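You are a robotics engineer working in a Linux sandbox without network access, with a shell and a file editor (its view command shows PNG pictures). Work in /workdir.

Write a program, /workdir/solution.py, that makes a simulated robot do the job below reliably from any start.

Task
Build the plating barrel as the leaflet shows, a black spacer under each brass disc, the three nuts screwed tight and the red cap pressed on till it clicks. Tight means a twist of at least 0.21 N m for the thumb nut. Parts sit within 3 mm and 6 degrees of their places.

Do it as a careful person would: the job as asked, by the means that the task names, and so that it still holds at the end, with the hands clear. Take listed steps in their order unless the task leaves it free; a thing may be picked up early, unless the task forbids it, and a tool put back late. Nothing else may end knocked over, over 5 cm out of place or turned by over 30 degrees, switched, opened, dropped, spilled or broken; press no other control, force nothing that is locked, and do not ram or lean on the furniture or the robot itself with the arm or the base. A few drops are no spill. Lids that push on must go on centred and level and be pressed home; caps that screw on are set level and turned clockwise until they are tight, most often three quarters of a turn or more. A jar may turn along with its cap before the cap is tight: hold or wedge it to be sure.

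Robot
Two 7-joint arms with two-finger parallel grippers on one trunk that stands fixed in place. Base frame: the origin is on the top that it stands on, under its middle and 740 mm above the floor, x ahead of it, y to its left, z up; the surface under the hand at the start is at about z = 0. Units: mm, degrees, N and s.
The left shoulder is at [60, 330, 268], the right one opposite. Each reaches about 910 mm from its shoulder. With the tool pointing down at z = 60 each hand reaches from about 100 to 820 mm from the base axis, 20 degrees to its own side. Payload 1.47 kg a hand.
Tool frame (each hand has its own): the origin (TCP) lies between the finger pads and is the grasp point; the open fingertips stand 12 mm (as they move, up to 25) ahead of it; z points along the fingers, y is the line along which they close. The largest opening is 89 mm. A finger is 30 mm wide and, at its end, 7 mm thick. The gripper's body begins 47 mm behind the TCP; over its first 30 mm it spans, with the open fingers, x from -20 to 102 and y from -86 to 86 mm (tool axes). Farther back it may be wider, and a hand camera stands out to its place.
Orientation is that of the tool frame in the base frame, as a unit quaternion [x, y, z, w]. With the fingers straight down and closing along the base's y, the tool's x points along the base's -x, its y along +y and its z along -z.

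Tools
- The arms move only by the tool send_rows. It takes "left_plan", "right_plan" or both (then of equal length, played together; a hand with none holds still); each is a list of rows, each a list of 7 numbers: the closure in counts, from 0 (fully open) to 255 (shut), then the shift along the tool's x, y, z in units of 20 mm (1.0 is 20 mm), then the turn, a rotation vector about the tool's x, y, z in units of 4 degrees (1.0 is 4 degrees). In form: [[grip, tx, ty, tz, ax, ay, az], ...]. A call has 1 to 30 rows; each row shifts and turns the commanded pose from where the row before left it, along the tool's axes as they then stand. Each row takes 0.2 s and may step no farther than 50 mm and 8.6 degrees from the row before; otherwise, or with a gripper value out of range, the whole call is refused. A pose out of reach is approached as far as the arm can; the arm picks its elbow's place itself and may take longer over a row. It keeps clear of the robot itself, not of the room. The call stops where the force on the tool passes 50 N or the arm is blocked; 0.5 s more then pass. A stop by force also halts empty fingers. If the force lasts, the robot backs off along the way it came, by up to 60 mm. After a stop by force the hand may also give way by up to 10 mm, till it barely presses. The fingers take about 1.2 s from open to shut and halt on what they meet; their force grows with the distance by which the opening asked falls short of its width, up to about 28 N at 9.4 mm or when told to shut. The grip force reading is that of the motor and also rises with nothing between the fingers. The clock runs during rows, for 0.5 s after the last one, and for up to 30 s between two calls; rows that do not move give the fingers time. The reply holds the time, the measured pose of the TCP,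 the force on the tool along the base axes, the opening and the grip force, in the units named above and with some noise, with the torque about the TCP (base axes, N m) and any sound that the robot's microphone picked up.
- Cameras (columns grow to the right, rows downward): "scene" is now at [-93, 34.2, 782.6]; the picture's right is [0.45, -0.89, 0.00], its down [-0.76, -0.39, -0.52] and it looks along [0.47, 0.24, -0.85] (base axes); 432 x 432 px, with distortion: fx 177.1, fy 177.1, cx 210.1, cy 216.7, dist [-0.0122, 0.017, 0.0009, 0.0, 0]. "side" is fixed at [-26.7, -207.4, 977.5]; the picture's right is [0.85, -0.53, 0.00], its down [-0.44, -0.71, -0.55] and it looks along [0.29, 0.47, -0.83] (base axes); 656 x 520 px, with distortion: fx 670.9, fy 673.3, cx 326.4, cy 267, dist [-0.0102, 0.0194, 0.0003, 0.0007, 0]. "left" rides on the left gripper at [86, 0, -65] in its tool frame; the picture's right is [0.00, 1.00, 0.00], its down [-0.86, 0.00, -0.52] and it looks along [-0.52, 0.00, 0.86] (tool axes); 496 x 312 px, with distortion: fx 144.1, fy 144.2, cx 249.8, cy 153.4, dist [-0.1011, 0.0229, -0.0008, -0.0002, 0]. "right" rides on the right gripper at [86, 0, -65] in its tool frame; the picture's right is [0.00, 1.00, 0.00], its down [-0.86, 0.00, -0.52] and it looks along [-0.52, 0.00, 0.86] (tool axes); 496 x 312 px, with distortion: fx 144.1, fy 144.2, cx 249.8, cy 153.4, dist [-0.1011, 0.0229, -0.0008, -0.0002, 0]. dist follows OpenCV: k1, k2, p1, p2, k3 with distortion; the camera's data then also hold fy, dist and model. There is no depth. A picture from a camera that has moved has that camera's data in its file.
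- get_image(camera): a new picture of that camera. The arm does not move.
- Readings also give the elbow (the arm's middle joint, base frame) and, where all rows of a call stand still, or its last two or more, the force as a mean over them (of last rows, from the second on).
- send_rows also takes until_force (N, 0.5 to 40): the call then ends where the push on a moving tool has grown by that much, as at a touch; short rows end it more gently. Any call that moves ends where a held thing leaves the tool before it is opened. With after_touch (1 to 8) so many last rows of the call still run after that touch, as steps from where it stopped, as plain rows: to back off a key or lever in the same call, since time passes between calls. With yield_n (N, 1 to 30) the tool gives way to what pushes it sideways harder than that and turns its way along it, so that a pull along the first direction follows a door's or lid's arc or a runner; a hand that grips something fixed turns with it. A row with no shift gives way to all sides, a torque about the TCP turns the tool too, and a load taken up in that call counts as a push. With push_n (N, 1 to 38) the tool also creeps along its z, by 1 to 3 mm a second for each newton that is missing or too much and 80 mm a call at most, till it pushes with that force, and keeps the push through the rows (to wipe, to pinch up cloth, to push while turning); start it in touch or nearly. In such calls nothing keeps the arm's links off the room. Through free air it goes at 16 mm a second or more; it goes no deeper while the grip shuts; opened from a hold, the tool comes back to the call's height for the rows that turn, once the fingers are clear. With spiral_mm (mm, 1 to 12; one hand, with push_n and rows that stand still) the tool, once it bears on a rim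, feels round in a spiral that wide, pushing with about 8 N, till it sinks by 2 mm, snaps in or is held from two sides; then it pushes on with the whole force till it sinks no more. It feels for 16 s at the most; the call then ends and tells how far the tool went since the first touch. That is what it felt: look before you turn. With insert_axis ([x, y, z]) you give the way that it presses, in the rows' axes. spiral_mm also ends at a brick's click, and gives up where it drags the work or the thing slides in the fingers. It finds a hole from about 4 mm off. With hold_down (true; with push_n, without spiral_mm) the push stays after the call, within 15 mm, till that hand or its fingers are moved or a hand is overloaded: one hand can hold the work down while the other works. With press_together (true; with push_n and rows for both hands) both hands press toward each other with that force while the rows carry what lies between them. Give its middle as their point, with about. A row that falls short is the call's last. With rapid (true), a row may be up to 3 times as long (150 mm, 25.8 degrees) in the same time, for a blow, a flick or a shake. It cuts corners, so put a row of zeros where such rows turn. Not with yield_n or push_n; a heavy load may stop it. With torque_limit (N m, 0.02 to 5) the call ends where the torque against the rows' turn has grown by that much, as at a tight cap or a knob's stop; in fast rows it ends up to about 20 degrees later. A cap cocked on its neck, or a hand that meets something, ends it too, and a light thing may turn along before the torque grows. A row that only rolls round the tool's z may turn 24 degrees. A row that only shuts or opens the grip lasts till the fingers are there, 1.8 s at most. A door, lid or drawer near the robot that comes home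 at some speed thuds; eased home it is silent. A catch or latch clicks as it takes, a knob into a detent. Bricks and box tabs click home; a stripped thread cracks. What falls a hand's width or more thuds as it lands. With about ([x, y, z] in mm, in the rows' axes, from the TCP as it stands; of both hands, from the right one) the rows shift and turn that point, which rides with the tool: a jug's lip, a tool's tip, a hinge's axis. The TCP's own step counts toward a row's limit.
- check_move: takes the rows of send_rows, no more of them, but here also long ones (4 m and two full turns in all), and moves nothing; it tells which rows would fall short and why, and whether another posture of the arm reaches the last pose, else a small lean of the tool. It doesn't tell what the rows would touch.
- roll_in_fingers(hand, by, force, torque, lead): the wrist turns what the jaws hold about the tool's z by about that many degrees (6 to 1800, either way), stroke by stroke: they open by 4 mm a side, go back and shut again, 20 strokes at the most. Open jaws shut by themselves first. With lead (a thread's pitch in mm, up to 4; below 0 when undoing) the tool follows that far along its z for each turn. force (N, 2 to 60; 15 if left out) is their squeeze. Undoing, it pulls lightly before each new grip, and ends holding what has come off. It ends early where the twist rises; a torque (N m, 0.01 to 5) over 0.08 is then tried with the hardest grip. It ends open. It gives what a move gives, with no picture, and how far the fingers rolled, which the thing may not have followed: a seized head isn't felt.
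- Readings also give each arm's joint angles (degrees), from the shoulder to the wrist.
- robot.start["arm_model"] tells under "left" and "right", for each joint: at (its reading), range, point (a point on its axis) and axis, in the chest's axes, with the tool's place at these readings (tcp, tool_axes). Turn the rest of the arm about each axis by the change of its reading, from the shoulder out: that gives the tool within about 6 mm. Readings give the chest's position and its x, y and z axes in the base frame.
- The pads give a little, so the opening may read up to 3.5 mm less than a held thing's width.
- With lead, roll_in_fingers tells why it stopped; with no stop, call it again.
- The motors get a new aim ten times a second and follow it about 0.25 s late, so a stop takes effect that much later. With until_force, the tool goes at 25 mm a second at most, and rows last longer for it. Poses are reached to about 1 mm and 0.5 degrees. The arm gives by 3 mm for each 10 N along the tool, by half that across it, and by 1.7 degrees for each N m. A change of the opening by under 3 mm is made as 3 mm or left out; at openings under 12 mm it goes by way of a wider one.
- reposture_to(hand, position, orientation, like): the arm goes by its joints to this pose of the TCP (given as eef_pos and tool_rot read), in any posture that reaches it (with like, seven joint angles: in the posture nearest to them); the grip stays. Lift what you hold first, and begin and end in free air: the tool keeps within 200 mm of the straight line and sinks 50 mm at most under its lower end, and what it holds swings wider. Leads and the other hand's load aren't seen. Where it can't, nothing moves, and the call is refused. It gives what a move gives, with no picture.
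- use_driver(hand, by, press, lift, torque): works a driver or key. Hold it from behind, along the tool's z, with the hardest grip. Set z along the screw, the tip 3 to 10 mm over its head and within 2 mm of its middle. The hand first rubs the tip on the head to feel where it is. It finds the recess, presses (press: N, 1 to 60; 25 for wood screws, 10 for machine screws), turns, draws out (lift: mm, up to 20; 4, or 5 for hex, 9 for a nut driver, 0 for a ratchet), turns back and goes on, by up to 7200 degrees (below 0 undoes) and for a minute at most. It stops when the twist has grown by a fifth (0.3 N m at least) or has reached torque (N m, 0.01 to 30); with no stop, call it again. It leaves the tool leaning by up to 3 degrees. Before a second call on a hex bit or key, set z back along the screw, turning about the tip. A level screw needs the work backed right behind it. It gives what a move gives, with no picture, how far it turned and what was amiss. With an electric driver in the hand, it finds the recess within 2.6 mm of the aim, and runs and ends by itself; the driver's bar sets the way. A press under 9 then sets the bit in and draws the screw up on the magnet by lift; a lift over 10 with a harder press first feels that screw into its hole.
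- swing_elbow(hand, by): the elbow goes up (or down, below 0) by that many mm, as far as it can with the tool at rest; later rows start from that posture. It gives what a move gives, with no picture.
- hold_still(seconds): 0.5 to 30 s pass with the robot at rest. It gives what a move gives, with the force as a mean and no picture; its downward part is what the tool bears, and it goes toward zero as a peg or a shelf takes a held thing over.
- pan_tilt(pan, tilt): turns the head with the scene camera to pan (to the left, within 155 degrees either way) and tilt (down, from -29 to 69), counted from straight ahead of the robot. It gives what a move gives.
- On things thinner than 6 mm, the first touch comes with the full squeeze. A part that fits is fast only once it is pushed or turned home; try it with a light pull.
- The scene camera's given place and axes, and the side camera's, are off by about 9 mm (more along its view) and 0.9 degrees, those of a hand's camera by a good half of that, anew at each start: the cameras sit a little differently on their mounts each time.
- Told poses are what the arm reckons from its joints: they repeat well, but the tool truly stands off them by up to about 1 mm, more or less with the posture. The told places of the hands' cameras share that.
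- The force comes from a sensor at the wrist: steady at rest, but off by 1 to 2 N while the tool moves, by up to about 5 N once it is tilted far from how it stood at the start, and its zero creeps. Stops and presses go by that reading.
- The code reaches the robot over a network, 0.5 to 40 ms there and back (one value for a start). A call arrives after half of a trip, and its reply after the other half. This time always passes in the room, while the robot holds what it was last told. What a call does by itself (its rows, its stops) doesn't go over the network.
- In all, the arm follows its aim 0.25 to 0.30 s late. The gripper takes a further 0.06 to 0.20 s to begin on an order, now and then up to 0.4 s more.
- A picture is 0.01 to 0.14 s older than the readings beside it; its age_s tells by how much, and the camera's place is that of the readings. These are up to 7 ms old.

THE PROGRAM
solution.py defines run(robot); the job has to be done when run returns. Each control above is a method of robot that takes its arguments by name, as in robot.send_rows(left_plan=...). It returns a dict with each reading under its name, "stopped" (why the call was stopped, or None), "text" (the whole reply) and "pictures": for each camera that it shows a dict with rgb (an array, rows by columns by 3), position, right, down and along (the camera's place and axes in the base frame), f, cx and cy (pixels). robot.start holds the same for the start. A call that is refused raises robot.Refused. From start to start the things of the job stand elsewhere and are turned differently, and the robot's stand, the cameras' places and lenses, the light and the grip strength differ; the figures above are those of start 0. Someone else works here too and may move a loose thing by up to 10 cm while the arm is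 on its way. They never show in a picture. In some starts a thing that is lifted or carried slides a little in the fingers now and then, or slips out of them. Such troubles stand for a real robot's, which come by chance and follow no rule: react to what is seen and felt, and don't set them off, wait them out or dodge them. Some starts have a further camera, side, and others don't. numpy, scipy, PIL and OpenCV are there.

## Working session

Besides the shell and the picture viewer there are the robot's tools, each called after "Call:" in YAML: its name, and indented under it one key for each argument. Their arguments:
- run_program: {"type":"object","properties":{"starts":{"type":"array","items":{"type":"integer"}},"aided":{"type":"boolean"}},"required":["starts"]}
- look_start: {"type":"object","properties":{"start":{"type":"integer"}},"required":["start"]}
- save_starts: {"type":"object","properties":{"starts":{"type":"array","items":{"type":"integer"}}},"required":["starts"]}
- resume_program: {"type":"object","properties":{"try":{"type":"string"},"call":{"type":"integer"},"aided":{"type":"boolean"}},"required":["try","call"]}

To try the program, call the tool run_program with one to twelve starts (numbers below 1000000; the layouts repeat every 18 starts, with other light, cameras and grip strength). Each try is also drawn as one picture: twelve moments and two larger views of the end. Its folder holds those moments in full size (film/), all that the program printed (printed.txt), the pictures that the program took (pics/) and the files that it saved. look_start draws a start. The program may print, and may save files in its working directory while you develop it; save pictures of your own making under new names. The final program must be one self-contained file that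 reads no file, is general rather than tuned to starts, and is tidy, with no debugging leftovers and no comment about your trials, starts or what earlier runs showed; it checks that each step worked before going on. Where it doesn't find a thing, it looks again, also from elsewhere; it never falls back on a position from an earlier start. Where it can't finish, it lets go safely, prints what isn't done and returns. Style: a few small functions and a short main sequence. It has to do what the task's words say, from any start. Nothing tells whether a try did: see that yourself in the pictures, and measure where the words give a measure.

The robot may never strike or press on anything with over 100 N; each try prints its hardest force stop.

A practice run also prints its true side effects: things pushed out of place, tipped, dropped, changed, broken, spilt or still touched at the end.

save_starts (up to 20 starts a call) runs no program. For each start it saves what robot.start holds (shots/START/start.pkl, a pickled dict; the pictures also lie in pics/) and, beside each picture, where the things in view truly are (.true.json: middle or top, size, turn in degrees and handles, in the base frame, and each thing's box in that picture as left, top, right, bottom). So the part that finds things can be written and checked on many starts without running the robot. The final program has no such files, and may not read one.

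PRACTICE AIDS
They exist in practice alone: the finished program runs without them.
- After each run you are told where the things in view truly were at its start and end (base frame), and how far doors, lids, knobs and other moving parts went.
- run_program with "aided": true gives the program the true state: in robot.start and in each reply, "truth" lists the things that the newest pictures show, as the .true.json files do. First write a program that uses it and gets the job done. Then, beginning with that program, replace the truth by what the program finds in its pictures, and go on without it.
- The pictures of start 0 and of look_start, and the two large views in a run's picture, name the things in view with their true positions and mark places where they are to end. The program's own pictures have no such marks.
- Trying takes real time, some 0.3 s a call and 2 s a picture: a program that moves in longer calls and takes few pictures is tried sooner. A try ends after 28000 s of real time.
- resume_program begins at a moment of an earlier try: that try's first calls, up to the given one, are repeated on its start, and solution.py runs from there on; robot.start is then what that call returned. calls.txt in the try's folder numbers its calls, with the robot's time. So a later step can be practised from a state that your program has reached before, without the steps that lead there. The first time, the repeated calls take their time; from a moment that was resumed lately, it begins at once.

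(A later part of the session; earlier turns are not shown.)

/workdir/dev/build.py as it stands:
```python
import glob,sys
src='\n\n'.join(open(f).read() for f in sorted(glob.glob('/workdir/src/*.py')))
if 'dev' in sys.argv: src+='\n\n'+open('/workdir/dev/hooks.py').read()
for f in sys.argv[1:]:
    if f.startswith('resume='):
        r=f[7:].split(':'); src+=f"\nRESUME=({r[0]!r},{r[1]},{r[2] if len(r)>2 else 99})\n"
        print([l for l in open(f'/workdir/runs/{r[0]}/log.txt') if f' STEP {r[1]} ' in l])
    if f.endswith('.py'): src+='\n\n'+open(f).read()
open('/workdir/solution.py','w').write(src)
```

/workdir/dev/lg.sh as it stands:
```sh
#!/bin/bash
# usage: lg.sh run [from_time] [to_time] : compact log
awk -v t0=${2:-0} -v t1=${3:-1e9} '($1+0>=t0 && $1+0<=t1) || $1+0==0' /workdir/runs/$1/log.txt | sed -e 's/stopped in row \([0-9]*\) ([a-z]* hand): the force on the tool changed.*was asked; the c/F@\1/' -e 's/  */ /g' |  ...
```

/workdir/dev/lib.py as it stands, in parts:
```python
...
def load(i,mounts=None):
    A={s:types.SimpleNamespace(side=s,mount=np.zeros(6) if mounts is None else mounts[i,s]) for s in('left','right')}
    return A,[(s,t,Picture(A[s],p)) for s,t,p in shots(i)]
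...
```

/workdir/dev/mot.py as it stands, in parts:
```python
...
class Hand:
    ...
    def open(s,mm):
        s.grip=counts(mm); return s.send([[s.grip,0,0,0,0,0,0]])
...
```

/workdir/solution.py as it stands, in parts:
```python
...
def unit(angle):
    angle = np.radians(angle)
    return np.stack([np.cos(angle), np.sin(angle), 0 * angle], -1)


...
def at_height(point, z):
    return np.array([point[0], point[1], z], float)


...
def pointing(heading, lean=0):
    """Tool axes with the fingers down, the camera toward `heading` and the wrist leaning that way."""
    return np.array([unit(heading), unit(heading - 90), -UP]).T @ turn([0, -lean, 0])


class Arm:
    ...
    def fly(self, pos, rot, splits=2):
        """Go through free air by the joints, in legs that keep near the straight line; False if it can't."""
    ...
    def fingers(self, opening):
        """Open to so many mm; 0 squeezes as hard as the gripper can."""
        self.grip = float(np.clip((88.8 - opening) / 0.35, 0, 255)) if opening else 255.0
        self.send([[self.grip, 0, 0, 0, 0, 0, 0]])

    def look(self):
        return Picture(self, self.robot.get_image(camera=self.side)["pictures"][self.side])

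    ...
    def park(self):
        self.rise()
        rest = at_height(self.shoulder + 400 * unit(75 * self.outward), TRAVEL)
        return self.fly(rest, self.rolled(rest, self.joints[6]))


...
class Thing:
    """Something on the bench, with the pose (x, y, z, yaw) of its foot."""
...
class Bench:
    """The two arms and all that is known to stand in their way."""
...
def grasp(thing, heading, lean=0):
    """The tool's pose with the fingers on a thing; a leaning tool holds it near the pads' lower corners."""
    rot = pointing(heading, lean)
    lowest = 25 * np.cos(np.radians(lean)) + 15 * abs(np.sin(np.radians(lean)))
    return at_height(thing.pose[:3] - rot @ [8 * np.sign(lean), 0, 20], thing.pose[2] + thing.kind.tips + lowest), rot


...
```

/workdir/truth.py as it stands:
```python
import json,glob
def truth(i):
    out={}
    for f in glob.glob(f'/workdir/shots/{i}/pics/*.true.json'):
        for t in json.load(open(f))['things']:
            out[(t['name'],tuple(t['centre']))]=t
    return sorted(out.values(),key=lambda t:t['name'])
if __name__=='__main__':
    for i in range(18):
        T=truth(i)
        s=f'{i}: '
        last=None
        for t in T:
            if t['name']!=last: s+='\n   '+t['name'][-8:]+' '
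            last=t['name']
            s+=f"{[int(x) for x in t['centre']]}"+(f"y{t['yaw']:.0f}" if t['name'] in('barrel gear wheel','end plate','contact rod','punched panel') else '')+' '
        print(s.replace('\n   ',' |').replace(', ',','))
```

```bash
cd /workdir; dev/lg.sh 031_start0 | grep -n -E "STEP|TROUBLE|FOUND|shows|tighten|sweep" | cut -c1-150; echo; dev/lg.sh 031_start0 | awk '/STEP 18/{f=1} f'
```

```text
1: 0.0 #0 STEP 0 survey
3: 67.4 #47 STEP 1 fit_rod
16: 117.7 #73 shows rod pic24 0.58+0.81 dz -0.5 true [300. 238. 17. -61. 0.]
17: 117.7 #73 STEP 2 thread spacer 30
26: 148.1 #97 shows spacer pic27 0.52+0.56 dz 0.3 true [300. 238. 30. 131. 0.]
27: 148.1 #97 STEP 3 thread disc 46
36: 180.8 #121 shows disc pic30 0.56+0.81 dz -0.8 true [300. 238. 46. -55. 0.]
37: 180.8 #121 STEP 4 thread spacer 54
46: 210.7 #145 shows spacer pic33 0.77+0.56 dz 0.9 true [300. 238. 54. -50. 0.]
47: 210.7 #145 STEP 5 thread disc 70
56: 241.2 #169 shows disc pic36 0.54+0.63 dz -2.4 true [300. 238. 70. -61. 0.]
57: 241.2 #169 STEP 6 thread spacer 78
71: 302.7 #213 shows spacer pic40 0.74+0.73 dz -0.4 true [301. 238. 78. 84. 0.]
72: 302.7 #213 STEP 7 thread disc 94
81: 332.0 #237 shows disc pic43 0.54+0.65 dz -1.3 true [ 300. 238. 94. -109. 0.]
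82: 332.0 #237 STEP 8 fit_panel 30
92: 360.8 #261 shows panel pic46 0.84+0.54 dz -1.0 true [ 275. 284. 16. -151. 0.]
93: 360.8 #261 STEP 9 fit_panel 90
104: 389.9 #285 shows panel pic49 0.73+0.60 dz -1.9 true [248. 238. 16. 89. 0.]
105: 389.9 #285 STEP 10 fit_panel 150
115: 419.9 #309 shows panel pic52 0.98+0.81 dz 1.1 true [274. 193. 16. 149. 0.]
116: 419.9 #309 STEP 11 fit_panel 210
126: 448.1 #333 shows panel pic55 0.90+0.75 dz -0.3 true [ 325. 192. 16. -151. 0.]
127: 448.1 #333 STEP 12 fit_panel 270
137: 478.0 #357 shows panel pic58 0.77+0.81 dz -3.1 true [352. 237. 16. 89. 0.]
138: 478.0 #357 STEP 13 fit_panel 330
148: 509.3 #381 shows panel pic61 0.97+0.88 dz -0.9 true [326. 282. 16. 149. 0.]
149: 509.3 #381 STEP 14 fit_plate
159: 541.2 #410 shows plate pic65 0.40+0.43 dz 0.9 true [299. 238. 107. 29. 0.]
160: 541.2 #410 STEP 15 fit_nut 0
169: 565.6 #428 sweep [134.4 285. ]
171: 661.7 #477 tighten 0.31 rest 0.00 z 148.1
172: 669.1 #482 shows nut pic68 0.80+0.86 dz -0.2 true None
173: 669.1 #482 STEP 16 fit_nut 120
190: 704.6 #512 sweep [118.6 300. ]
192: 799.6 #557 tighten 0.30 rest 0.00 z 146.2
193: 804.5 #562 shows nut pic71 0.80+0.71 dz -0.9 true None
194: 804.5 #562 STEP 17 fit_nut 240
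203: 828.9 #580 sweep [117.5 285. ]
205: 918.1 #624 tighten 0.27 rest 0.00 z 146.2
206: 923.7 #629 shows nut pic74 0.82+0.74 dz -0.6 true None
207: 923.7 #629 STEP 18 fit_bush
210: 953.5 #647 FOUND wheel [337.5 237. 0. 84. ] true [338. 237. 0. -95. 0.]
214: 968.3 #658 TROUBLE the bush is not where it should be ['pick', 'locate', 'locate', '__init__']
216: 982.1 #665 FOUND bush [160. 286. 0. 0.] true [161. 284. 0. -16. 0.]
231:1002.8 #689 TROUBLE the left arm does not get down far enough ['fit_bush', 'fetch', 'pick', 'lower']
242:1015.5 #705 TROUBLE the left arm does not get down far enough ['fit_bush', 'fetch', 'pick', 'lower']
263:1067.1 #748 TROUBLE the left arm does not get down far enough ['fit_bush', 'fetch', 'pick', 'lower']
276:1118.3 #787 TROUBLE the bush is not where it should be ['pick', 'locate', 'locate', '__init__']
278:1132.0 #794 FOUND bush [160. 286. 0. 0.] true [161. 284. 0. -16. 0.]
326:1261.3 #897 TROUBLE the bush will not go in ['persist', 'persist', 'fit_bush', 'enter']

 923.7 #629 STEP 18 fit_bush
 933.0 #633 hover rod l [297 240 32] h=-17 lean=0 cost=0.1
 934.2 #635 locate wheel pic75 moved [ 0.8 -0.2 -0. ] score 0.50 support 0.55 err [-0.5 0.6 0.5]
 953.5 #647 FOUND wheel [337.5 237. 0. 84. ] true [338. 237. 0. -95. 0.]
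 959.0 #650 short left hand would fall short: row 14, 15, 16, 17 (row 14: the arm would meet the robot's body; short by 12.0 mm and 0.0 degrees; no clear posture reaches 
 960.8 #653 short left hand would fall short: row 14, 15, 16, 17 (row 14: the arm would meet the robot's body; short by 15.0 mm and 0.0 degrees; no clear posture reaches 
 965.7 #656 hover bush l [158 284 0] h=120 lean=-60 cost=22.4
 968.3 #658 TROUBLE the bush is not where it should be ['pick', 'locate', 'locate', '__init__']
 968.3 #658 locate bush pic79 moved [-14. -14. 0.] score 0.00 support 0.00 err [-17. -14. 16.]
 982.1 #665 FOUND bush [160. 286. 0. 0.] true [161. 284. 0. -16. 0.]
 987.0 #668 short left hand would fall short: row 14, 15, 16, 17 (row 14: the arm would meet the robot's body; short by 15.0 mm and 0.0 degrees; no clear posture reaches 
 988.8 #671 short left hand would fall short: row 14, 15, 16, 17 (row 14: the arm would meet the robot's body; short by 11.0 mm and 0.0 degrees; no clear posture reaches 
 990.6 #674 short left hand would fall short: row 14, 15, 16, 17 (row 14: the arm would meet the robot's body; short by 15.0 mm and 0.0 degrees; no clear posture reaches 
 993.2 #677 short left hand would fall short: row 13, 14, 15, 16, 17 (row 13: the arm would meet the robot's body; short by 6.0 mm and 0.0 degrees; no clear posture reach
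 995.6 #680 hover bush l [160 286 0] h=-45 lean=20 cost=22.3
 997.6 #681 ! l [159.2 286.3 106.2] F [ 0. -0.2 1. ] T [-0.02, -0.04, -0.01] op 46.0 left hand out of reach, approached as far as the arm can: row 7 (row 7: the arm would
 997.6 #682 locate bush pic83 moved [ 1.1 -1.3 0. ] score 0.72 support 0.86 err [ 0.1 0.7 16. ]
 998.4 #683 ! l [159.3 286.2 106.4] F [ 0.2 -0.1 0.9] T [-0.02, -0.02, 0.0] op 46.0 left hand out of reach, approached as far as the arm can: row 1 (row 1: the arm would 
 999.1 #684 ! l [159.3 286.2 106.5] F [ 0.1 -0.1 0.9] T [-0.03, -0.03, 0.0] op 46.0 left hand out of reach, approached as far as the arm can: row 1 (row 1: the arm would 
 999.9 #685 ! l [159.3 286.2 106.5] F [ 0.2 -0.1 0.9] T [-0.02, -0.03, 0.0] op 46.0 left hand out of reach, approached as far as the arm can: row 1 (row 1: the arm would 
1000.6 #686 ! l [159.3 286.2 106.5] F [ 0.3 -0.1 0.9] T [-0.02, -0.01, 0.0] op 46.0 left hand out of reach, approached as far as the arm can: row 1 (row 1: the arm would 
1001.3 #687 ! l [159.3 286.2 106.5] F [ 0.1 -0.1 1. ] T [-0.04, -0.03, 0.0] op 46.0 left hand out of reach, approached as far as the arm can: row 1 (row 1: the arm would 
1002.1 #688 ! l [159.3 286.2 106.5] F [ 0.2 -0.2 0.9] T [-0.02, -0.03, -0.01] op 46.0 left hand out of reach, approached as far as the arm can: row 1 (row 1: the arm woul
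1002.8 #689 ! l [159.3 286.2 106.5] F [ 0.1 -0.2 0.9] T [-0.02, -0.03, 0.0] op 46.0 left hand out of reach, approached as far as the arm can: row 1 (row 1: the arm would 
1002.8 #689 TROUBLE the left arm does not get down far enough ['fit_bush', 'fetch', 'pick', 'lower']
1006.4 #693 short left hand would fall short: row 13, 14, 15, 16, 17 (row 13: the arm would meet the robot's body; short by 4.0 mm and 0.0 degrees; no clear posture reach
1008.3 #696 hover bush l [161 284 0] h=-60 lean=50 cost=20.5
1010.2 #698 locate bush pic84 moved [-0.6 1.7 0. ] score 0.71 support 0.88 err [-0.6 2.5 16. ]
1011.0 #699 ! l [165.6 276.6 94.8] F [-0.1 1.1 0.8] T [-0.19, -0.07, 0.06] op 46.0 left hand out of reach, approached as far as the arm can: row 1 (row 1: the arm would m
1011.8 #700 ! l [165.8 276.4 93.5] F [-0.1 1.1 0.9] T [-0.21, -0.08, 0.05] op 46.0 left hand out of reach, approached as far as the arm can: row 1 (row 1: the arm would m
1012.5 #701 ! l [165.7 276.4 93.6] F [-0.2 1.1 0.8] T [-0.18, -0.07, 0.05] op 46.0 left hand out of reach, approached as far as the arm can: row 1 (row 1: the arm would m
1013.2 #702 ! l [165.7 276.4 93.6] F [-0.2 1. 0.9] T [-0.19, -0.07, 0.04] op 46.0 left hand out of reach, approached as far as the arm can: row 1 (row 1: the arm would me
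1014.0 #703 ! l [165.7 276.4 93.6] F [-0.2 1. 0.9] T [-0.19, -0.08, 0.04] op 46.0 left hand out of reach, approached as far as the arm can: row 1 (row 1: the arm would me
1014.7 #704 ! l [165.7 276.4 93.6] F [-0.2 1.1 0.8] T [-0.19, -0.08, 0.05] op 46.0 left hand out of reach, approached as far as the arm can: row 1 (row 1: the arm would m
1015.5 #705 ! l [165.7 276.4 93.6] F [-0.1 1. 0.9] T [-0.19, -0.07, 0.05] op 46.0 left hand out of reach, approached as far as the arm can: row 1 (row 1: the arm would me
1015.5 #705 TROUBLE the left arm does not get down far enough ['fit_bush', 'fetch', 'pick', 'lower']
1019.1 #709 short left hand would fall short: row 14, 15, 16, 17 (row 14: the arm would meet the robot's body; short by 15.0 mm and 0.0 degrees; no clear posture reaches 
1021.6 #712 short left hand would fall short: row 13, 14, 15, 16, 17 (row 13: the arm would meet the robot's body; short by 5.0 mm and 0.0 degrees; no clear posture reach
1025.9 #715 short left hand would fall short: row 14, 15, 16, 17 (row 14: the arm would meet the robot's body; short by 15.0 mm and 0.0 degrees; no clear posture reaches 
1027.7 #718 short left hand would fall short: row 14, 15, 16, 17 (row 14: the arm would meet the robot's body; short by 9.0 mm and 0.0 degrees; no clear posture reaches t
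1035.2 #721 short left hand would fall short: row 14, 15, 16, 17 (row 14: the arm would meet the robot's body; short by 15.0 mm and 0.0 degrees; no clear posture reaches 
1042.7 #724 short left hand would fall short: row 14, 15, 16, 17 (row 14: the arm would meet the robot's body; short by 15.0 mm and 0.0 degrees; no clear posture reaches 
1050.2 #727 short left hand would fall short: row 13, 14, 15, 16, 17 (row 13: the arm would meet the robot's body; short by 5.0 mm and 0.0 degrees; no clear posture reach
1052.0 #730 short left hand would fall short: row 13, 14, 15, 16, 17 (row 13: the arm would meet the robot's body; short by 15.0 mm and 0.0 degrees; no clear posture reac
1056.1 #733 short left hand would fall short: row 14, 15, 16, 17 (row 14: the arm would meet the robot's body; short by 10.0 mm and 0.0 degrees; no clear posture reaches 
1057.9 #736 short left hand would fall short: row 13, 14, 15, 16, 17 (row 13: the arm would meet the robot's body; short by 5.0 mm and 0.0 degrees; no clear posture reach
1059.9 #739 hover bush l [160 286 0] h=-45 lean=20 cost=27.6
1061.9 #740 ! l [160.5 287.6 106.9] F [ 0. -0.4 0.7] T [0.02, -0.03, -0.02] op 46.0 left hand out of reach, approached as far as the arm can: row 7 (row 7: the arm would 
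1061.9 #741 locate bush pic85 moved [ 0.4 -0.9 0. ] score 0.69 support 0.77 err [-0.2 1.6 16. ]
1062.7 #742 ! l [160.2 287.4 106.7] F [ 0.2 -0.6 0.6] T [0.05, -0.01, -0.01] op 46.0 left hand out of reach, approached as far as the arm can: row 1 (row 1: the arm would
1063.4 #743 ! l [160.3 287.4 106.7] F [ 0.2 -0.5 0.7] T [0.05, 0.0, -0.01] op 46.0 left hand out of reach, approached as far as the arm can: row 1 (row 1: the arm would m
1064.1 #744 ! l [160.2 287.4 106.7] F [ 0.2 -0.4 0.7] T [0.03, 0.0, -0.01] op 46.0 left hand out of reach, approached as far as the arm can: row 1 (row 1: the arm would m
1064.9 #745 ! l [160.2 287.4 106.7] F [ 0.1 -0.4 0.7] T [0.02, -0.02, -0.01] op 46.0 left hand out of reach, approached as far as the arm can: row 1 (row 1: the arm would
1065.6 #746 ! l [160.2 287.4 106.7] F [ 0.2 -0.5 0.7] T [0.03, -0.01, -0.01] op 46.0 left hand out of reach, approached as far as the arm can: row 1 (row 1: the arm would
1066.3 #747 ! l [160.2 287.4 106.7] F [ 0.1 -0.4 0.7] T [0.03, -0.02, -0.01] op 46.0 left hand out of reach, approached as far as the arm can: row 1 (row 1: the arm would
1067.1 #748 ! l [160.2 287.4 106.7] F [ 0.1 -0.5 0.8] T [0.03, -0.02, -0.01] op 46.0 left hand out of reach, approached as far as the arm can: row 1 (row 1: the arm would
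1067.1 #748 TROUBLE the left arm does not get down far enough ['fit_bush', 'fetch', 'pick', 'lower']
1070.7 #752 short left hand would fall short: row 14, 15, 16, 17 (row 14: the arm would meet the robot's body; short by 15.0 mm and 0.0 degrees; no clear posture reaches 
1073.1 #755 short left hand would fall short: row 14, 15, 16, 17 (row 14: the arm would meet the robot's body; short by 15.0 mm and 0.0 degrees; no clear posture reaches 
1077.3 #758 short left hand would fall short: row 14, 15, 16, 17 (row 14: the arm would meet the robot's body; short by 15.0 mm and 0.0 degrees; no clear posture reaches 
1079.1 #761 short left hand would fall short: row 14, 15, 16, 17 (row 14: the arm would meet the robot's body; short by 8.0 mm and 0.0 degrees; no clear posture reaches t
1086.6 #764 short left hand would fall short: row 14, 15, 16, 17 (row 14: the arm would meet the robot's body; short by 15.0 mm and 0.0 degrees; no clear posture reaches 
1094.1 #767 short left hand would fall short: row 14, 15, 16, 17 (row 14: the arm would meet the robot's body; short by 15.0 mm and 0.0 degrees; no clear posture reaches 
1101.6 #770 short left hand would fall short: row 13, 14, 15, 16, 17 (row 13: the arm would meet the robot's body; short by 5.0 mm and 0.0 degrees; no clear posture reach
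1103.2 #773 short left hand would fall short: row 13, 14, 15, 16, 17 (row 13: the arm would meet the robot's body; short by 15.0 mm and 0.0 degrees; no clear posture reac
1107.2 #776 short left hand would fall short: row 14, 15, 16, 17 (row 14: the arm would meet the robot's body; short by 8.0 mm and 0.0 degrees; no clear posture reaches t
1109.0 #779 short left hand would fall short: row 14, 15, 16, 17 (row 14: the arm would meet the robot's body; short by 15.0 mm and 0.0 degrees; no clear posture reaches 
1113.9 #782 short left hand would fall short: row 14, 15, 16, 17 (row 14: the arm would meet the robot's body; short by 12.0 mm and 0.0 degrees; no clear posture reaches 
1115.7 #785 hover bush l [160 285 0] h=120 lean=-60 cost=29.0
1118.3 #787 TROUBLE the bush is not where it should be ['pick', 'locate', 'locate', '__init__']
1118.3 #787 locate bush pic86 moved [-14. -14. 0.] score 0.00 support 0.00 err [-14.2 -12.4 16. ]
1132.0 #794 FOUND bush [160. 286. 0. 0.] true [161. 284. 0. -16. 0.]
1136.9 #797 short left hand would fall short: row 14, 15, 16, 17 (row 14: the arm would meet the robot's body; short by 15.0 mm and 0.0 degrees; no clear posture reaches 
1139.5 #800 short left hand would fall short: row 13, 14, 15, 16, 17 (row 13: the arm would meet the robot's body; short by 5.0 mm and 0.0 degrees; no clear posture reach
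1143.7 #803 short left hand would fall short: row 14, 15, 16, 17 (row 14: the arm would meet the robot's body; short by 10.0 mm and 0.0 degrees; no clear posture reaches 
1145.5 #806 short left hand would fall short: row 14, 15, 16, 17 (row 14: the arm would meet the robot's body; short by 15.0 mm and 0.0 degrees; no clear posture reaches 
1153.1 #809 short left hand would fall short: row 13, 14, 15, 16, 17 (row 13: the arm would meet the robot's body; short by 5.0 mm and 0.0 degrees; no clear posture reach
1160.7 #812 short left hand would fall short: row 14, 15, 16, 17 (row 14: the arm would meet the robot's body; short by 14.0 mm and 0.0 degrees; no clear posture reaches 
1168.2 #815 short left hand would fall short: row 13, 14, 15, 16, 17 (row 13: the arm would meet the robot's body; short by 8.0 mm and 0.0 degrees; no clear posture reach
1172.2 #818 short left hand would fall short: row 14, 15, 16, 17 (row 14: the arm would meet the robot's body; short by 9.0 mm and 0.0 degrees; no clear posture reaches t
1174.1 #821 short left hand would fall short: row 14, 15, 16, 17 (row 14: the arm would meet the robot's body; short by 15.0 mm and 0.0 degrees; no clear posture reaches 
1176.0 #824 hover bush l [160 286 0] h=-45 lean=20 cost=32.3
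1178.0 #826 locate bush pic90 moved [ 0.7 -0.7 0. ] score 0.70 support 0.83 err [-0.3 1.3 16. ]
1182.3 #829 held bush 31.5
1188.1 #833 hover bush l [205 154 0] h=-75 lean=20 cost=1.6
1202.8 #844 hover bush l [205 154 0] h=-30 lean=0 cost=0.3
1204.8 #846 locate bush pic91 moved [-0.4 -1. 0. ] score 0.70 support 0.83 err [ -0.4 1. -29. ]
1209.0 #849 held bush 31.5
1213.4 #853 hover bush l [337 237 119] h=-21 lean=0 cost=0.0
1214.6 #855 inhand bush true-est(tool) [ 0.4 -0.1 0.1] tilt 0.0 op 31.5
1214.6 #855 locate wheel pic92 moved [-0.1 0.8 0.6] score 0.57 support 0.63 err [-0.6 0.8 -0.4]
1214.6 #855 scan pic92 shift -13.0 score 0.04
1214.6 #855 offset bush [-13.4 0. 38.9]
1221.6 #860 ! l [350.6 233.2 174.2] F [ 0.7 -1. 0.2] T [0.13, 0.05, 0.0] op 31.5 FORCE
1221.6 #860 touches [-16.7 -0. 43.2]
1224.8 #863 ! l [354.9 231.3 173.8] F [ 0.3 -1. -0.3] T [0.14, 0.03, -0.01] op 31.5 FORCE
1224.8 #863 touches [-16.7 -0. 43.2]
1228.0 #866 ! l [352.7 232.4 173.3] F [ 0.3 -1. -0.3] T [0.14, 0.03, 0.0] op 31.5 FORCE
1228.0 #866 touches [-16.7 -0. 43.2]
1231.0 #869 ! l [352.8 230.8 173.2] F [ 0.1 -0.9 0.1] T [0.12, 0.01, 0.0] op 31.5 FORCE
1231.0 #869 touches [-16.7 -0. 43.2]
1234.0 #872 ! l [354. 232.7 173.1] F [ 0.3 -0.8 0.3] T [0.16, 0.05, 0.0] op 31.5 FORCE
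1234.0 #872 touches [-16.7 -0. 43.2]
1237.4 #875 ! l [355.5 231.4 172.9] F [ 0.2 -0.9 0. ] T [0.12, 0.04, 0.0] op 31.5 FORCE
1237.4 #875 touches [-16.7 -0. 43.2]
1241.0 #878 ! l [351.4 232.5 172.9] F [ 0.6 -1.1 0.4] T [0.14, 0.02, 0.0] op 31.5 FORCE
1241.0 #878 touches [-16.7 -0. 43.2]
1244.4 #881 ! l [354.6 229.7 172.5] F [ 0. -1. 0.2] T [0.15, 0.02, 0.0] op 31.5 FORCE
1244.4 #881 touches [-15.4 -0. 41.5]
1247.6 #884 ! l [351.6 233.9 173. ] F [ 0.6 -0.9 0.1] T [0.14, 0.02, 0.0] op 31.5 FORCE
1247.6 #884 touches [-15.4 -0. 41.5]
1250.7 #887 ! l [354.2 232.8 172.8] F [ 0.1 -1. 0.2] T [0.16, 0.02, 0.0] op 31.5 FORCE
1250.7 #887 touches [-15.4 -0. 41.5]
1254.0 #890 ! l [351. 231.7 172.8] F [ 0.6 -1.1 0.1] T [0.13, 0.04, 0.0] op 31.5 FORCE
1254.0 #890 touches [-15.4 -0. 41.5]
1257.2 #893 ! l [351.9 229.9 172.6] F [ 0.4 -1.1 0. ] T [0.14, 0.0, 0.0] op 31.5 FORCE
1257.2 #893 touches [-15.4 -0. 41.5]
1260.6 #896 ! l [353.3 234.5 172.3] F [ 0.5 -1. 0.2] T [0.13, 0.01, 0.0] op 31.5 FORCE
1260.6 #896 touches [-15.4 -0. 41.5]
1261.3 #897 TROUBLE the bush will not go in ['persist', 'persist', 'fit_bush', 'enter']
1276.5 #900 hover bush l [430 349 0] h=15 lean=0 cost=0.7
1292.9 #909 end cpu 76.903610835
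```

```bash
cd /workdir && dev/lg.sh 031_start1 | awk '/STEP 6/{f=1} f' | head -60;  dev/lg.sh 031_start1 | grep survey | cut -c1-600
```

```text
 300.5 #209 STEP 6 thread spacer 78
 306.6 #213 short left hand would fall short: row 17, 18 (row 17: the arm would meet the robot's body; short by 13.0 mm and 0.0 degrees; no clear posture reaches the last
 306.6 #213 TROUBLE neither hand can get there ['fetch', 'pick', 'g', 'hover']
 309.0 #216 short left hand would fall short: row 17, 18 (row 17: the arm would meet the robot's body; short by 13.0 mm and 0.0 degrees; no clear posture reaches the last
 309.0 #216 TROUBLE neither hand can get there ['fetch', 'pick', 'g', 'hover']
 311.2 #219 short left hand would fall short: row 17, 18 (row 17: the arm would meet the robot's body; short by 13.0 mm and 0.0 degrees; no clear posture reaches the last
 311.2 #219 TROUBLE neither hand can get there ['fetch', 'pick', 'g', 'hover']
 313.2 #222 short left hand would fall short: row 17, 18 (row 17: the arm would meet the robot's body; short by 13.0 mm and 0.0 degrees; no clear posture reaches the last
 313.2 #222 TROUBLE neither hand can get there ['fetch', 'pick', 'g', 'hover']
 315.4 #225 short left hand would fall short: row 17, 18 (row 17: the arm would meet the robot's body; short by 13.0 mm and 0.0 degrees; no clear posture reaches the last
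 315.4 #225 TROUBLE neither hand can get there ['fetch', 'pick', 'g', 'hover']
 317.8 #228 short left hand would fall short: row 17, 18 (row 17: the arm would meet the robot's body; short by 13.0 mm and 0.0 degrees; no clear posture reaches the last
 317.8 #228 TROUBLE neither hand can get there ['fetch', 'pick', 'g', 'hover']
 320.3 #229 end cpu 46.255713885
 0.0 #0 STEP 0 survey
 65.5 #47 survey wheel[315 315 0 98] tray[300 82 0 273] rack[192 510 0 111] plate[169 696 0 52] leaflet[ 438 -364 0 0] leaflet[478 470 0 -12] rod[357 169 8 273] cap[363 5
```

```bash
cd /workdir && ls runs/031_start0 | head -30; sed -n '676,684p' runs/031_start0/calls.txt | cut -c1-400; grep -E "#(679|680|681|696|697|699|823|824|825|827|828) " runs/031_start0/moves.txt | cut -c1-420; grep "short left" runs/031_start0/log.txt | head -2; cat dev/t19.py; cat dev/mock.py | head -40
```

```text
calls.txt
film
film.png
log.txt
model.pkl
moves.txt
pics
pics.pkl
printed.txt
solution.py
step1.pkl
step10.pkl
step11.pkl
step12.pkl
step13.pkl
step14.pkl
step15.pkl
step16.pkl
step17.pkl
step18.pkl
step2.pkl
step3.pkl
step4.pkl
step5.pkl
step6.pkl
step7.pkl
step8.pkl
step9.pkl
676 993.2 s reposture_to
677 993.2 s check_move
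678 994.0 s send_rows
679 995.6 s reposture_to
680 995.6 s check_move
681 997.6 s send_rows
682 997.6 s get_image
683 998.4 s send_rows
684 999.1 s send_rows
 995.6 #679 repo l [159.8 286.6 290.4] F [-0.1 -0.1  0.6] T [-0.03, -0.04, 0.0] op 46.0   
 997.6 #681 send l [159.2 286.3 106.2] F [ 0.  -0.2  1. ] T [-0.02, -0.04, -0.01] op 46.0   left hand out of reach, approached as far as the arm can: row 7 (row 7: the arm would meet the robot's body; short by 9.0 mm and 0.0 degrees)
1010.2 #697 send l [165.  277.3  96.6] F [-0.2  1.2  1. ] T [-0.21, -0.08, 0.05] op 46.0   
1011.0 #699 send l [165.6 276.6  94.8] F [-0.1  1.1  0.8] T [-0.19, -0.07, 0.06] op 46.0   left hand out of reach, approached as far as the arm can: row 1 (row 1: the arm would meet the robot's body; short by 6.0 mm and 0.0 degrees)
1176.0 #823 repo l [159.5 287.  290.9] F [ 0.1 -0.3  0.5] T [0.02, -0.02, -0.01] op 46.0   
1178.0 #825 send l [160.  286.3  97.3] F [ 0.  -0.3  0.3] T [0.02, -0.01, -0.01] op 46.0   
1179.2 #827 send l [160.3 285.8  72.2] F [ 0.2 -0.4  0.6] T [0.03, 0.0, -0.01] op 46.0   
1180.9 #828 send l [160.3 285.6  42.9] F [ 0.2 -0.4  0.7] T [0.03, 0.0, -0.01] op 46.0 {'until_force': 6}  
 959.0 #650   short left hand would fall short: row 14, 15, 16, 17 (row 14: the arm would meet the robot's body; short by 12.0 mm and 0.0 degrees; no clear posture reaches the last
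 960.8 #653   short left hand would fall short: row 14, 15, 16, 17 (row 14: the arm would meet the robot's body; short by 15.0 mm and 0.0 degrees; no clear posture reaches the last
from lib import *
from mock import Mock
SC=pickle.load(open('scenes.pkl','rb'))
ok=lambda p:p.arm.posture(at_height(grasp(p.thing,p.heading,p.lean)[0],TRAVEL),grasp(p.thing,p.heading,p.lean)[1]) is not None
for i in map(int,sys.argv[1:]):
    b=Bench(Mock(i)); b.things=[Thing(*x) for x in SC[i]]; b.wheel=b.named('wheel')[0]; b.home=b.wheel.pose[:3].copy(); t=time.time(); o=[]
    seq=[('rod',(0,0,16,0))]+[(n,(0,0,78.5,0)) for l in range(3) for n in('spacer','disc')]+[('panel',(*52*unit(a)[:2],16,a+90)) for a in SLOTS]+[('plate',(0,0,107.5,0))]+[('nut',(*61.5*unit(a)[:2],117.5,0)) for a in STUDS]+[('bush',(0,0,118,0)),('cap',(0,0,139,0))]
    for n,pl in seq:
        try:
            if not routes(b,Thing(n,b.wheel.at(*pl)))[0]:
                q=roomier(b,n,pl); o.append(f"DRAG{(q-b.wheel.pose)[:2].astype(int)}{len(plans(b,Thing('rod',b.wheel.at(0,0,32))))}"); b.wheel.pose=q
            P,H=routes(b,Thing(n,b.wheel.at(*pl))); p=[p for p in P[:30] if ok(p)][0]; b.things.remove(p.thing); b.working=p.arm; c=H.get((p.arm,p.lean))
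            o.append(f"{n[0]}{p.arm.side[0].upper()}{p.cost:.0f}"+(f"@{p.lean}" if p.lean else '')+('*' if c is None else f"+{c:.0f}" if c>4 else '')+(f"/{sweep(b,p.arm if c else list(H)[-1][0],b.wheel.at(*pl))[1]:.0f}" if n=='nut' else ''))
        except (Trouble,IndexError) as e: o.append(n+'NONE')
        if n=='plate': b.wheel.solids = b.wheel.solids + [(0, 0, 76, 135)]
    print(i,*o,f"{time.time()-t:.0f}s")
import pickle,numpy as np,sys
sys.path.insert(0,'/workdir')
from scipy.spatial.transform import Rotation
from truth import truth
class Mock:
    class Refused(Exception): pass
    def __init__(s,i):
        s.start=pickle.load(open(f'/workdir/shots/{i}/start.pkl','rb')); s.start['truth']=truth(i); s.state=dict(s.start); s.log=[]
    def reposture_to(s,hand,position,orientation,like):
        s.log.append((hand,np.array(s.state[hand+'_joint angles']),np.array(like)))
        s.state.update({hand+'_eef_pos':position,hand+'_tool_rot':orientation,hand+'_joint angles':like,'stopped':None}); return dict(s.state)
    def get_image(s,camera): return dict(s.state)
    def send_rows(s,**k):
        for h in ('left','right'):
            for r in k.get(h+'_plan',[]):
                R=Rotation.from_quat(s.state[h+'_tool_rot']); s.state[h+'_eef_pos']=np.array(s.state[h+'_eef_pos'])+R.apply(np.array(r[1:4])*20)
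                s.state[h+'_tool_rot']=(R*Rotation.from_rotvec(np.array(r[4:])*4,degrees=True)).as_quat()
        return dict(s.state)
```

```bash
cd /workdir && cat dev/t31.py; python3 - <<'E'
import pickle,numpy as np
S=pickle.load(open('dev/scenes.pkl','rb'))
print(type(S), list(S)[:3]); 
k=list(S)[0]; print(S[k] if isinstance(S,dict) else S[0])
E
grep -l "127\|meet the robot" runs/*/printed.txt | head
```

```text
from lib import *
SC=pickle.load(open('scenes.pkl','rb'))
ims=[]
col=dict(mast=(0,0,0),base=(120,120,120),leaflet=(200,120,0),tray=(60,120,180),rack=(40,90,140),wheel=(110,90,70),plate=(150,120,100),panel=(0,200,200),rod=(0,80,255),spacer=(0,0,0),disc=(0,190,230),nut=(255,0,0),bush=(200,0,200),cap=(0,0,255))
for i in map(int,sys.argv[1:]):
    im=np.full((*GRID.shape[:2],3),255,np.uint8)
    for x in SC[i]:
        t=Thing(*x); im[t.distance(GROUND)<0.5]=col[t.name]
        if t.name=='wheel':
            for a in STUDS: c=((t.at(*61.5*unit(a)[:2])[:2]-GRID[0,0])/2).astype(int); cv2.circle(im,(int(c[1]),int(c[0])),3,(255,255,255),-1)
    im=np.ascontiguousarray(im[::-1,::-1][:,60:-60]); cv2.putText(im,str(i),(5,20),0,0.7,(0,0,0),2); ims.append(im)
sheet(ims,2)
<class 'dict'> [0, 1, 2]
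[('mast', array([0., 0., 0., 0.])), ('base', array([ 59.9, 330. ,   0. ,   0. ])), ('base', array([  59.9, -330. ,    0. ,    0. ])), ('wheel', array([299.73784065, 238.52097383,   0.        , -32.04696908])), ('tray', array([286., -26.,   0., 270.])), ('rack', array([278., 434.,   0., 102.])), ('plate', array([238., 614.,   0., 100.])), ('panel', array([361.14254606, 451.67249372,   8.        , 102.        ])), ('panel', array([327.88552764, 444.60349623,   8.        , 102.        ])), ('panel', array([294.62850921, 437.53449874,   8.        , 102.        ])), ('panel', array([261.37149079, 430.46550126,   8.        , 102.        ])), ('panel', array([228.11447236, 423.39650377,   8.        , 102.        ])), ('panel', array([194.85745394, 416.32750628,   8.        , 102.        ])), ('leaflet', array([ 438., -468.,    0.,    0.])), ('leaflet', array([504., 334.,   0.,  -2.])), ('rod', array([348.,  58.,   9., 270.])), ('cap', array([348., -54.,  18., 270.])), ('nut', array([482., -20.,   0.,   0.])), ('nut', array([ 462., -102.,    0.,    0.])), ('nut', array([138.,  78.,   0.,   0.])), ('disc', array([426., 268.,   0.,   0.])), ('disc', array([286.,   0.,  18.,   0.])), ('disc', array([286., -56.,  18.,   0.])), ('bush', array([160., 286.,   0.,   0.])), ('spacer', array([446., 170.,   0.,   0.])), ('spacer', array([432., 322.,   0.,   0.])), ('spacer', array([170., 224.,   0.,   0.]))]
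runs/003_start0/printed.txt
runs/006_start10/printed.txt
runs/007_start13/printed.txt
runs/013_start0/printed.txt
runs/014_start0/printed.txt
runs/016_start0/printed.txt
runs/017_start0/printed.txt
```

```bash
cd /workdir/dev && python3 - <<'E'
import pickle,numpy as np
S=pickle.load(open('scenes.pkl','rb'))
for i in S:
    w=[p for n,p in S[i] if n=='wheel'][0]; o=[]
    for n,p in S[i]:
        if n in('nut','disc','bush','spacer','cap','rod','panel','plate'):
            for s,y in(('L',330),('R',-330)):
                d=np.hypot(p[0]-60,p[1]-y)
                if d<185: o.append(f"{n}{s}({p[0]:.0f},{p[1]:.0f},{p[2]:.0f}) r{d:.0f} w{np.hypot(*(p-w)[:2]):.0f}")
    print(i,w[:2].astype(int),*o,sep=' | ')
E
python3 t31.py 0 1 12 17; cat ../runs/016_start0/solution.py | tail -40 | cut -c1-200; head -c 2500 ../runs/016_start0/printed.txt
```

```text
0 | [299 238] | panelL(195,416,8) r160 w206 | bushL(160,286,0) r109 w148 | spacerL(170,224,0) r153 w131
1 | [315 315] | panelL(144,492,8) r182 w246 | panelL(113,480,8) r159 w261 | discL(182,244,0) r149 w152 | spacerL(184,294,0) r129 w133 | spacerL(132,200,0) r149 w217 | spacerL(198,336,0) r138 w119
2 | [308 170] | panelL(229,308,8) r170 w158 | discL(166,238,0) r140 w157
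3 | [278  36] | panelL(223,244,8) r185 w214 | panelL(191,254,8) r151 w234 | nutR(224,-310,18) r165 w351 | discR(148,-174,0) r179 w248
4 | [289  39] | panelL(171,207,8) r166 w205
5 | [259 143] | panelL(229,330,8) r169 w189 | panelL(195,330,8) r135 w197 | nutR(144,-170,0) r181 w334
6 | [244  95] | panelL(213,251,8) r173 w158 | panelL(179,247,8) r145 w165 | nutR(190,-258,18) r149 w357 | spacerR(96,-226,0) r110 w354
7 | [193  47] | nutR(228,-284,18) r174 w333 | bushR(150,-224,0) r139 w275
8 | [280 143] | panelL(231,287,8) r177 w151
9 | [241 251] | panelL(213,415,8) r175 w165 | panelL(179,411,8) r144 w171
10 | [307 234] | panelL(207,406,8) r166 w199 | panelL(175,396,8) r133 w209 | discL(160,246,0) r131 w148 | spacerL(142,172,0) r178 w177
11 | [223  48] | spacerR(150,-246,0) r123 w303
12 | [ 33 152] | panelL(237,276,8) r185 w238 | panelL(209,256,8) r167 w204
13 | [ 211 -166] | discR(144,-488,0) r179 w328
14 | [ 293 -160] | spacerR(140,-250,0) r113 w177
15 | [263 252] | panelL(215,424,8) r182 w179 | spacerL(134,188,0) r160 w145
16 | [290  39] | panelL(177,220,8) r161 w213 | panelL(143,220,8) r138 w233 | spacerR(156,-236,0) r134 w307
17 | [226 263] | panelL(209,428,8) r178 w166 | discL(96,214,0) r121 w140 | spacerL(86,152,0) r180 w180
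import sys; sys.path.insert(0,'/workdir/dev')
from exp import *
def run(robot):
    L,R=hands(robot,0,(255,0))
    robot.start.pop('arm_model'); L.note(robot.start)
    def tell(tag): print(f"{tag:8s} t={L.rep['time']} {L.pos} h={L.heading:.1f} F={L.force} T={L.rep['left_torque']} op={L.opening} {(L.rep['stopped'] or '')[:60]} {L.rep.get('heard','')}")
    def roll(deg,rate,**k):
        n=int(np.ceil(abs(deg)/rate)); L.send([[L.grip,0,0,0,0,0,deg/n/4]]*n,**k)
    L.open(40); L.line(P(301,299.4,147),77); shut(L); tell('start')
    roll(240,8,torque_limit=0.08); tell('seat'); L.shot()
    L.still(3); tell('rest')
    L.still(5,push_n=20); tell('push')
    for i in range(24):
        L.send([[255,0,0,0,0,0,.75],[255,0,0,0,0,0,0],[255,0,0,0,0,0,0]],push_n=20 if i<12 else 30); tell('twist')
        if i%4==3: L.shot()
    L.shot(); L.open(44); L.line(L.pos+[0,0,60]); L.shot()
start    t=136.3 [300.8 299.3 147.1] h=76.8 F=[0.8 0.1 0.4] T=[0.0, -0.03, 0.01] op=30.0  
seat     t=140.6 [301.4 299.8 146.5] h=-62.3 F=[-0.2 -0.5  0. ] T=[0.02, -0.06, -0.09] op=30.0 stopped in row 19 (left hand): the torque grew by the amount 
rest     t=141.7 [301.4 299.8 146.5] h=-62.2 F=[-0.3 -0.5  0.1] T=[0.04, -0.04, -0.05] op=30.0  
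push     t=143.3 [302.2 299.8 145.8] h=-62.0 F=[-8.  -0.5 19.7] T=[-0.01, 0.2, 0.04] op=30.0  
twist    t=144.4 [302.3 299.7 145.4] h=-64.9 F=[-7.3 -0.3 18.8] T=[-0.03, 0.16, 0.07] op=30.0  
twist    t=145.5 [302.8 299.8 144.9] h=-67.6 F=[-8.2  0.3 20. ] T=[-0.01, 0.21, 0.08] op=30.0  
twist    t=146.7 [302.9 299.3 143.8] h=-70.9 F=[-8.2 -0.3 20. ] T=[-0.01, 0.23, 0.08] op=30.0  
twist    t=147.8 [303.2 299.4 143.3] h=-74.1 F=[-8.7  0.  20.3] T=[-0.04, 0.16, -0.05] op=30.0  
twist    t=149.0 [303.4 299.3 143.1] h=-76.8 F=[-8.  -0.2 19.6] T=[0.0, 0.21, 0.12] op=30.0  
twist    t=150.1 [303.5 299.4 142.8] h=-79.6 F=[-5.7  1.5 18.6] T=[0.05, 0.14, 0.12] op=30.0  
twist    t=151.3 [303.4 299.3 141.5] h=-82.9 F=[-5.4  0.7 18.4] T=[0.02, 0.15, 0.12] op=30.0  
twist    t=152.4 [303.5 299.  141.5] h=-85.4 F=[-4.4 -1.8 20.5] T=[0.16, 0.48, 0.29] op=29.5  
twist    t=153.6 [303.9 299.1 141.5] h=-88.5 F=[-4.9 -2.6 20.4] T=[0.17, 0.35, 0.35] op=29.5  
twist    t=154.7 [304.4 298.8 141.4] h=-91.3 F=[-5.7 -2.4 21. ] T=[0.21, 0.27, 0.29] op=29.5  
twist    t=155.8 [304.9 299.1 141.4] h=-94.5 F=[-1.7 -1.3 19.2] T=[0.21, 0.47, 0.23] op=29.2  
twist    t=157.0 [304.9 298.8 141.4] h=-97.2 F=[-3.5 -1.4 21.4] T=[0.18, 0.28, 0.32] op=29.2  
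twist    t=158.1 [305.6 299.3 141.5] h=-100.0 F=[-10.2  -0.3  33. ] T=[0.33, 0.6, 0.47] op=29.5  
twist    t=159.3 [306.5 299.2 141.6] h=-103.2 F=[-5.4 -2.1 30.3] T=[0.08, 0.61, 0.42] op=29.5  
twist    t=160.4 [306.6 299.1 141.6] h=-106.3 F=[-5.  -2.1 29.9] T=[0.07, 0.58, 0.44] op=29.5  
twist    t=161.5 [306.7 299.2 141.6] h=-109.1 F=[-4.8 -1.6 30.2] T=[0.22, 0.66, 0.43] op=29.5  
twist    t=162.7 [306.7 299.  141.6] h=-112.3 F=[-5.6 -2.7 30.4] T=[0.15, 0.37, 0.27] op=30.0  
twist    t=163.8 [306.5 298.8 141.6] h=-115.1 F=[-4.7 -2.6 30.1] T=[0.29, 0.61, 0.37] op=30.0  
twist    t=165.0 [306.  298.6 141.5] h=-118.4 F=[-4.8 -1.8 29.9] T=[0.23, 0.5, 0.33] op=30.0  
twist    t=166.1 [306.4 299.  141.5] h=-121.2 F=[-3.4 -1.4 27.6] T=[0.09, 0.55, 0.41] op=29.5  
twist    t=167.3 [305.8 298.7 141.5] h=-124.3 F=[-5.4 -4.1 28.6] T=[0.21, 0.71, 0.32] op=29.5  
twist    t=168.4 [306.1 299.1 141.5] h=-127.2 F=[-4
```

View /workdir/view/a.png

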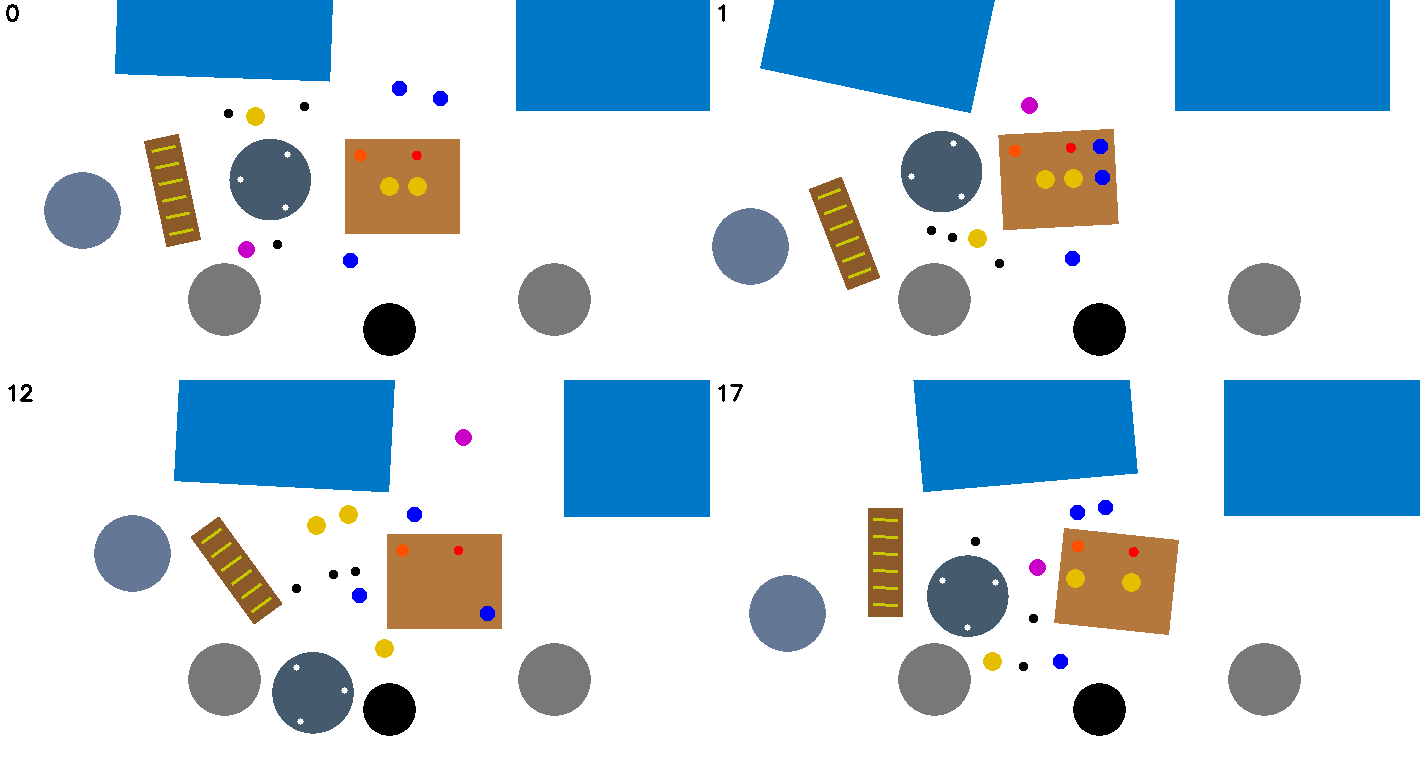

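```bash
cd /workdir && cat > dev/x5.py <<'E'
def run(robot):
    import time
    b=Bench(robot); L,R=b.arms
    print(L.limits.T.tolist()); print(np.round(L.pivots-L.shoulder).tolist(), L.zero)
    R.park(); p=at_height(L.shoulder+300*unit(-20),290); L.fly(p,pointing(-20)); L.fingers(40)
    def chk(arm,pos,rot):
        spin=Rotation.from_matrix(arm.rot.T@rot).as_rotvec(degrees=True)/4
        rows=[[arm.grip,*(arm.rot.T@(at_height(pos,290)-arm.pos)/20).tolist(),*spin.tolist()],[arm.grip,*(rot.T@(pos-at_height(pos,290))/20).tolist(),0,0,0]]
        return robot.check_move(**{f"{arm.side}_plan":rows})['text']
    seen={}; out=[]; t=time.time()
    def code(tx):
        c='.' if 'fall short' not in tx else 'x' if 'no clear posture' in tx else 'p'
        if seen.setdefault(c,0)<2: seen[c]+=1; print(c,tx[:420])
        return c
    for lean in (0,20,-20,35,-35):
        for r in (110,125,140,160,180):
            th=Thing('spacer',[*(L.shoulder+r*unit(-20))[:2],0,0]); s=''
            for h in range(-180,180,30):
                tx=chk(L,*grasp(th,h-20,lean)); s+=code(tx); out.append(('L',lean,r,h,tx))
            print('own',lean,r,s,f"{time.time()-t:.0f}")
    L.park(); p=np.array([250,150,290.]); R.fly(p,pointing(60)); R.fingers(40)
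    for lean in (0,20,35):
      for bear in (-20,-70):
        for r in (110,130,150,175):
            th=Thing('spacer',[*(L.shoulder+r*unit(bear))[:2],0,0]); s=''
            for h in range(-180,180,30):
                tx=chk(R,*grasp(th,h+bear,lean)); s+=code(tx); out.append(('R',lean,bear,r,h,tx))
            print('other',lean,bear,r,s,f"{time.time()-t:.0f}")
    pickle.dump(out,open('chk.pkl','wb'))
E
python3 dev/build.py dev dev/x5.py; sed -i 's/^def look(self):/def look(self):/' solution.py
```

```text
(no output)
```

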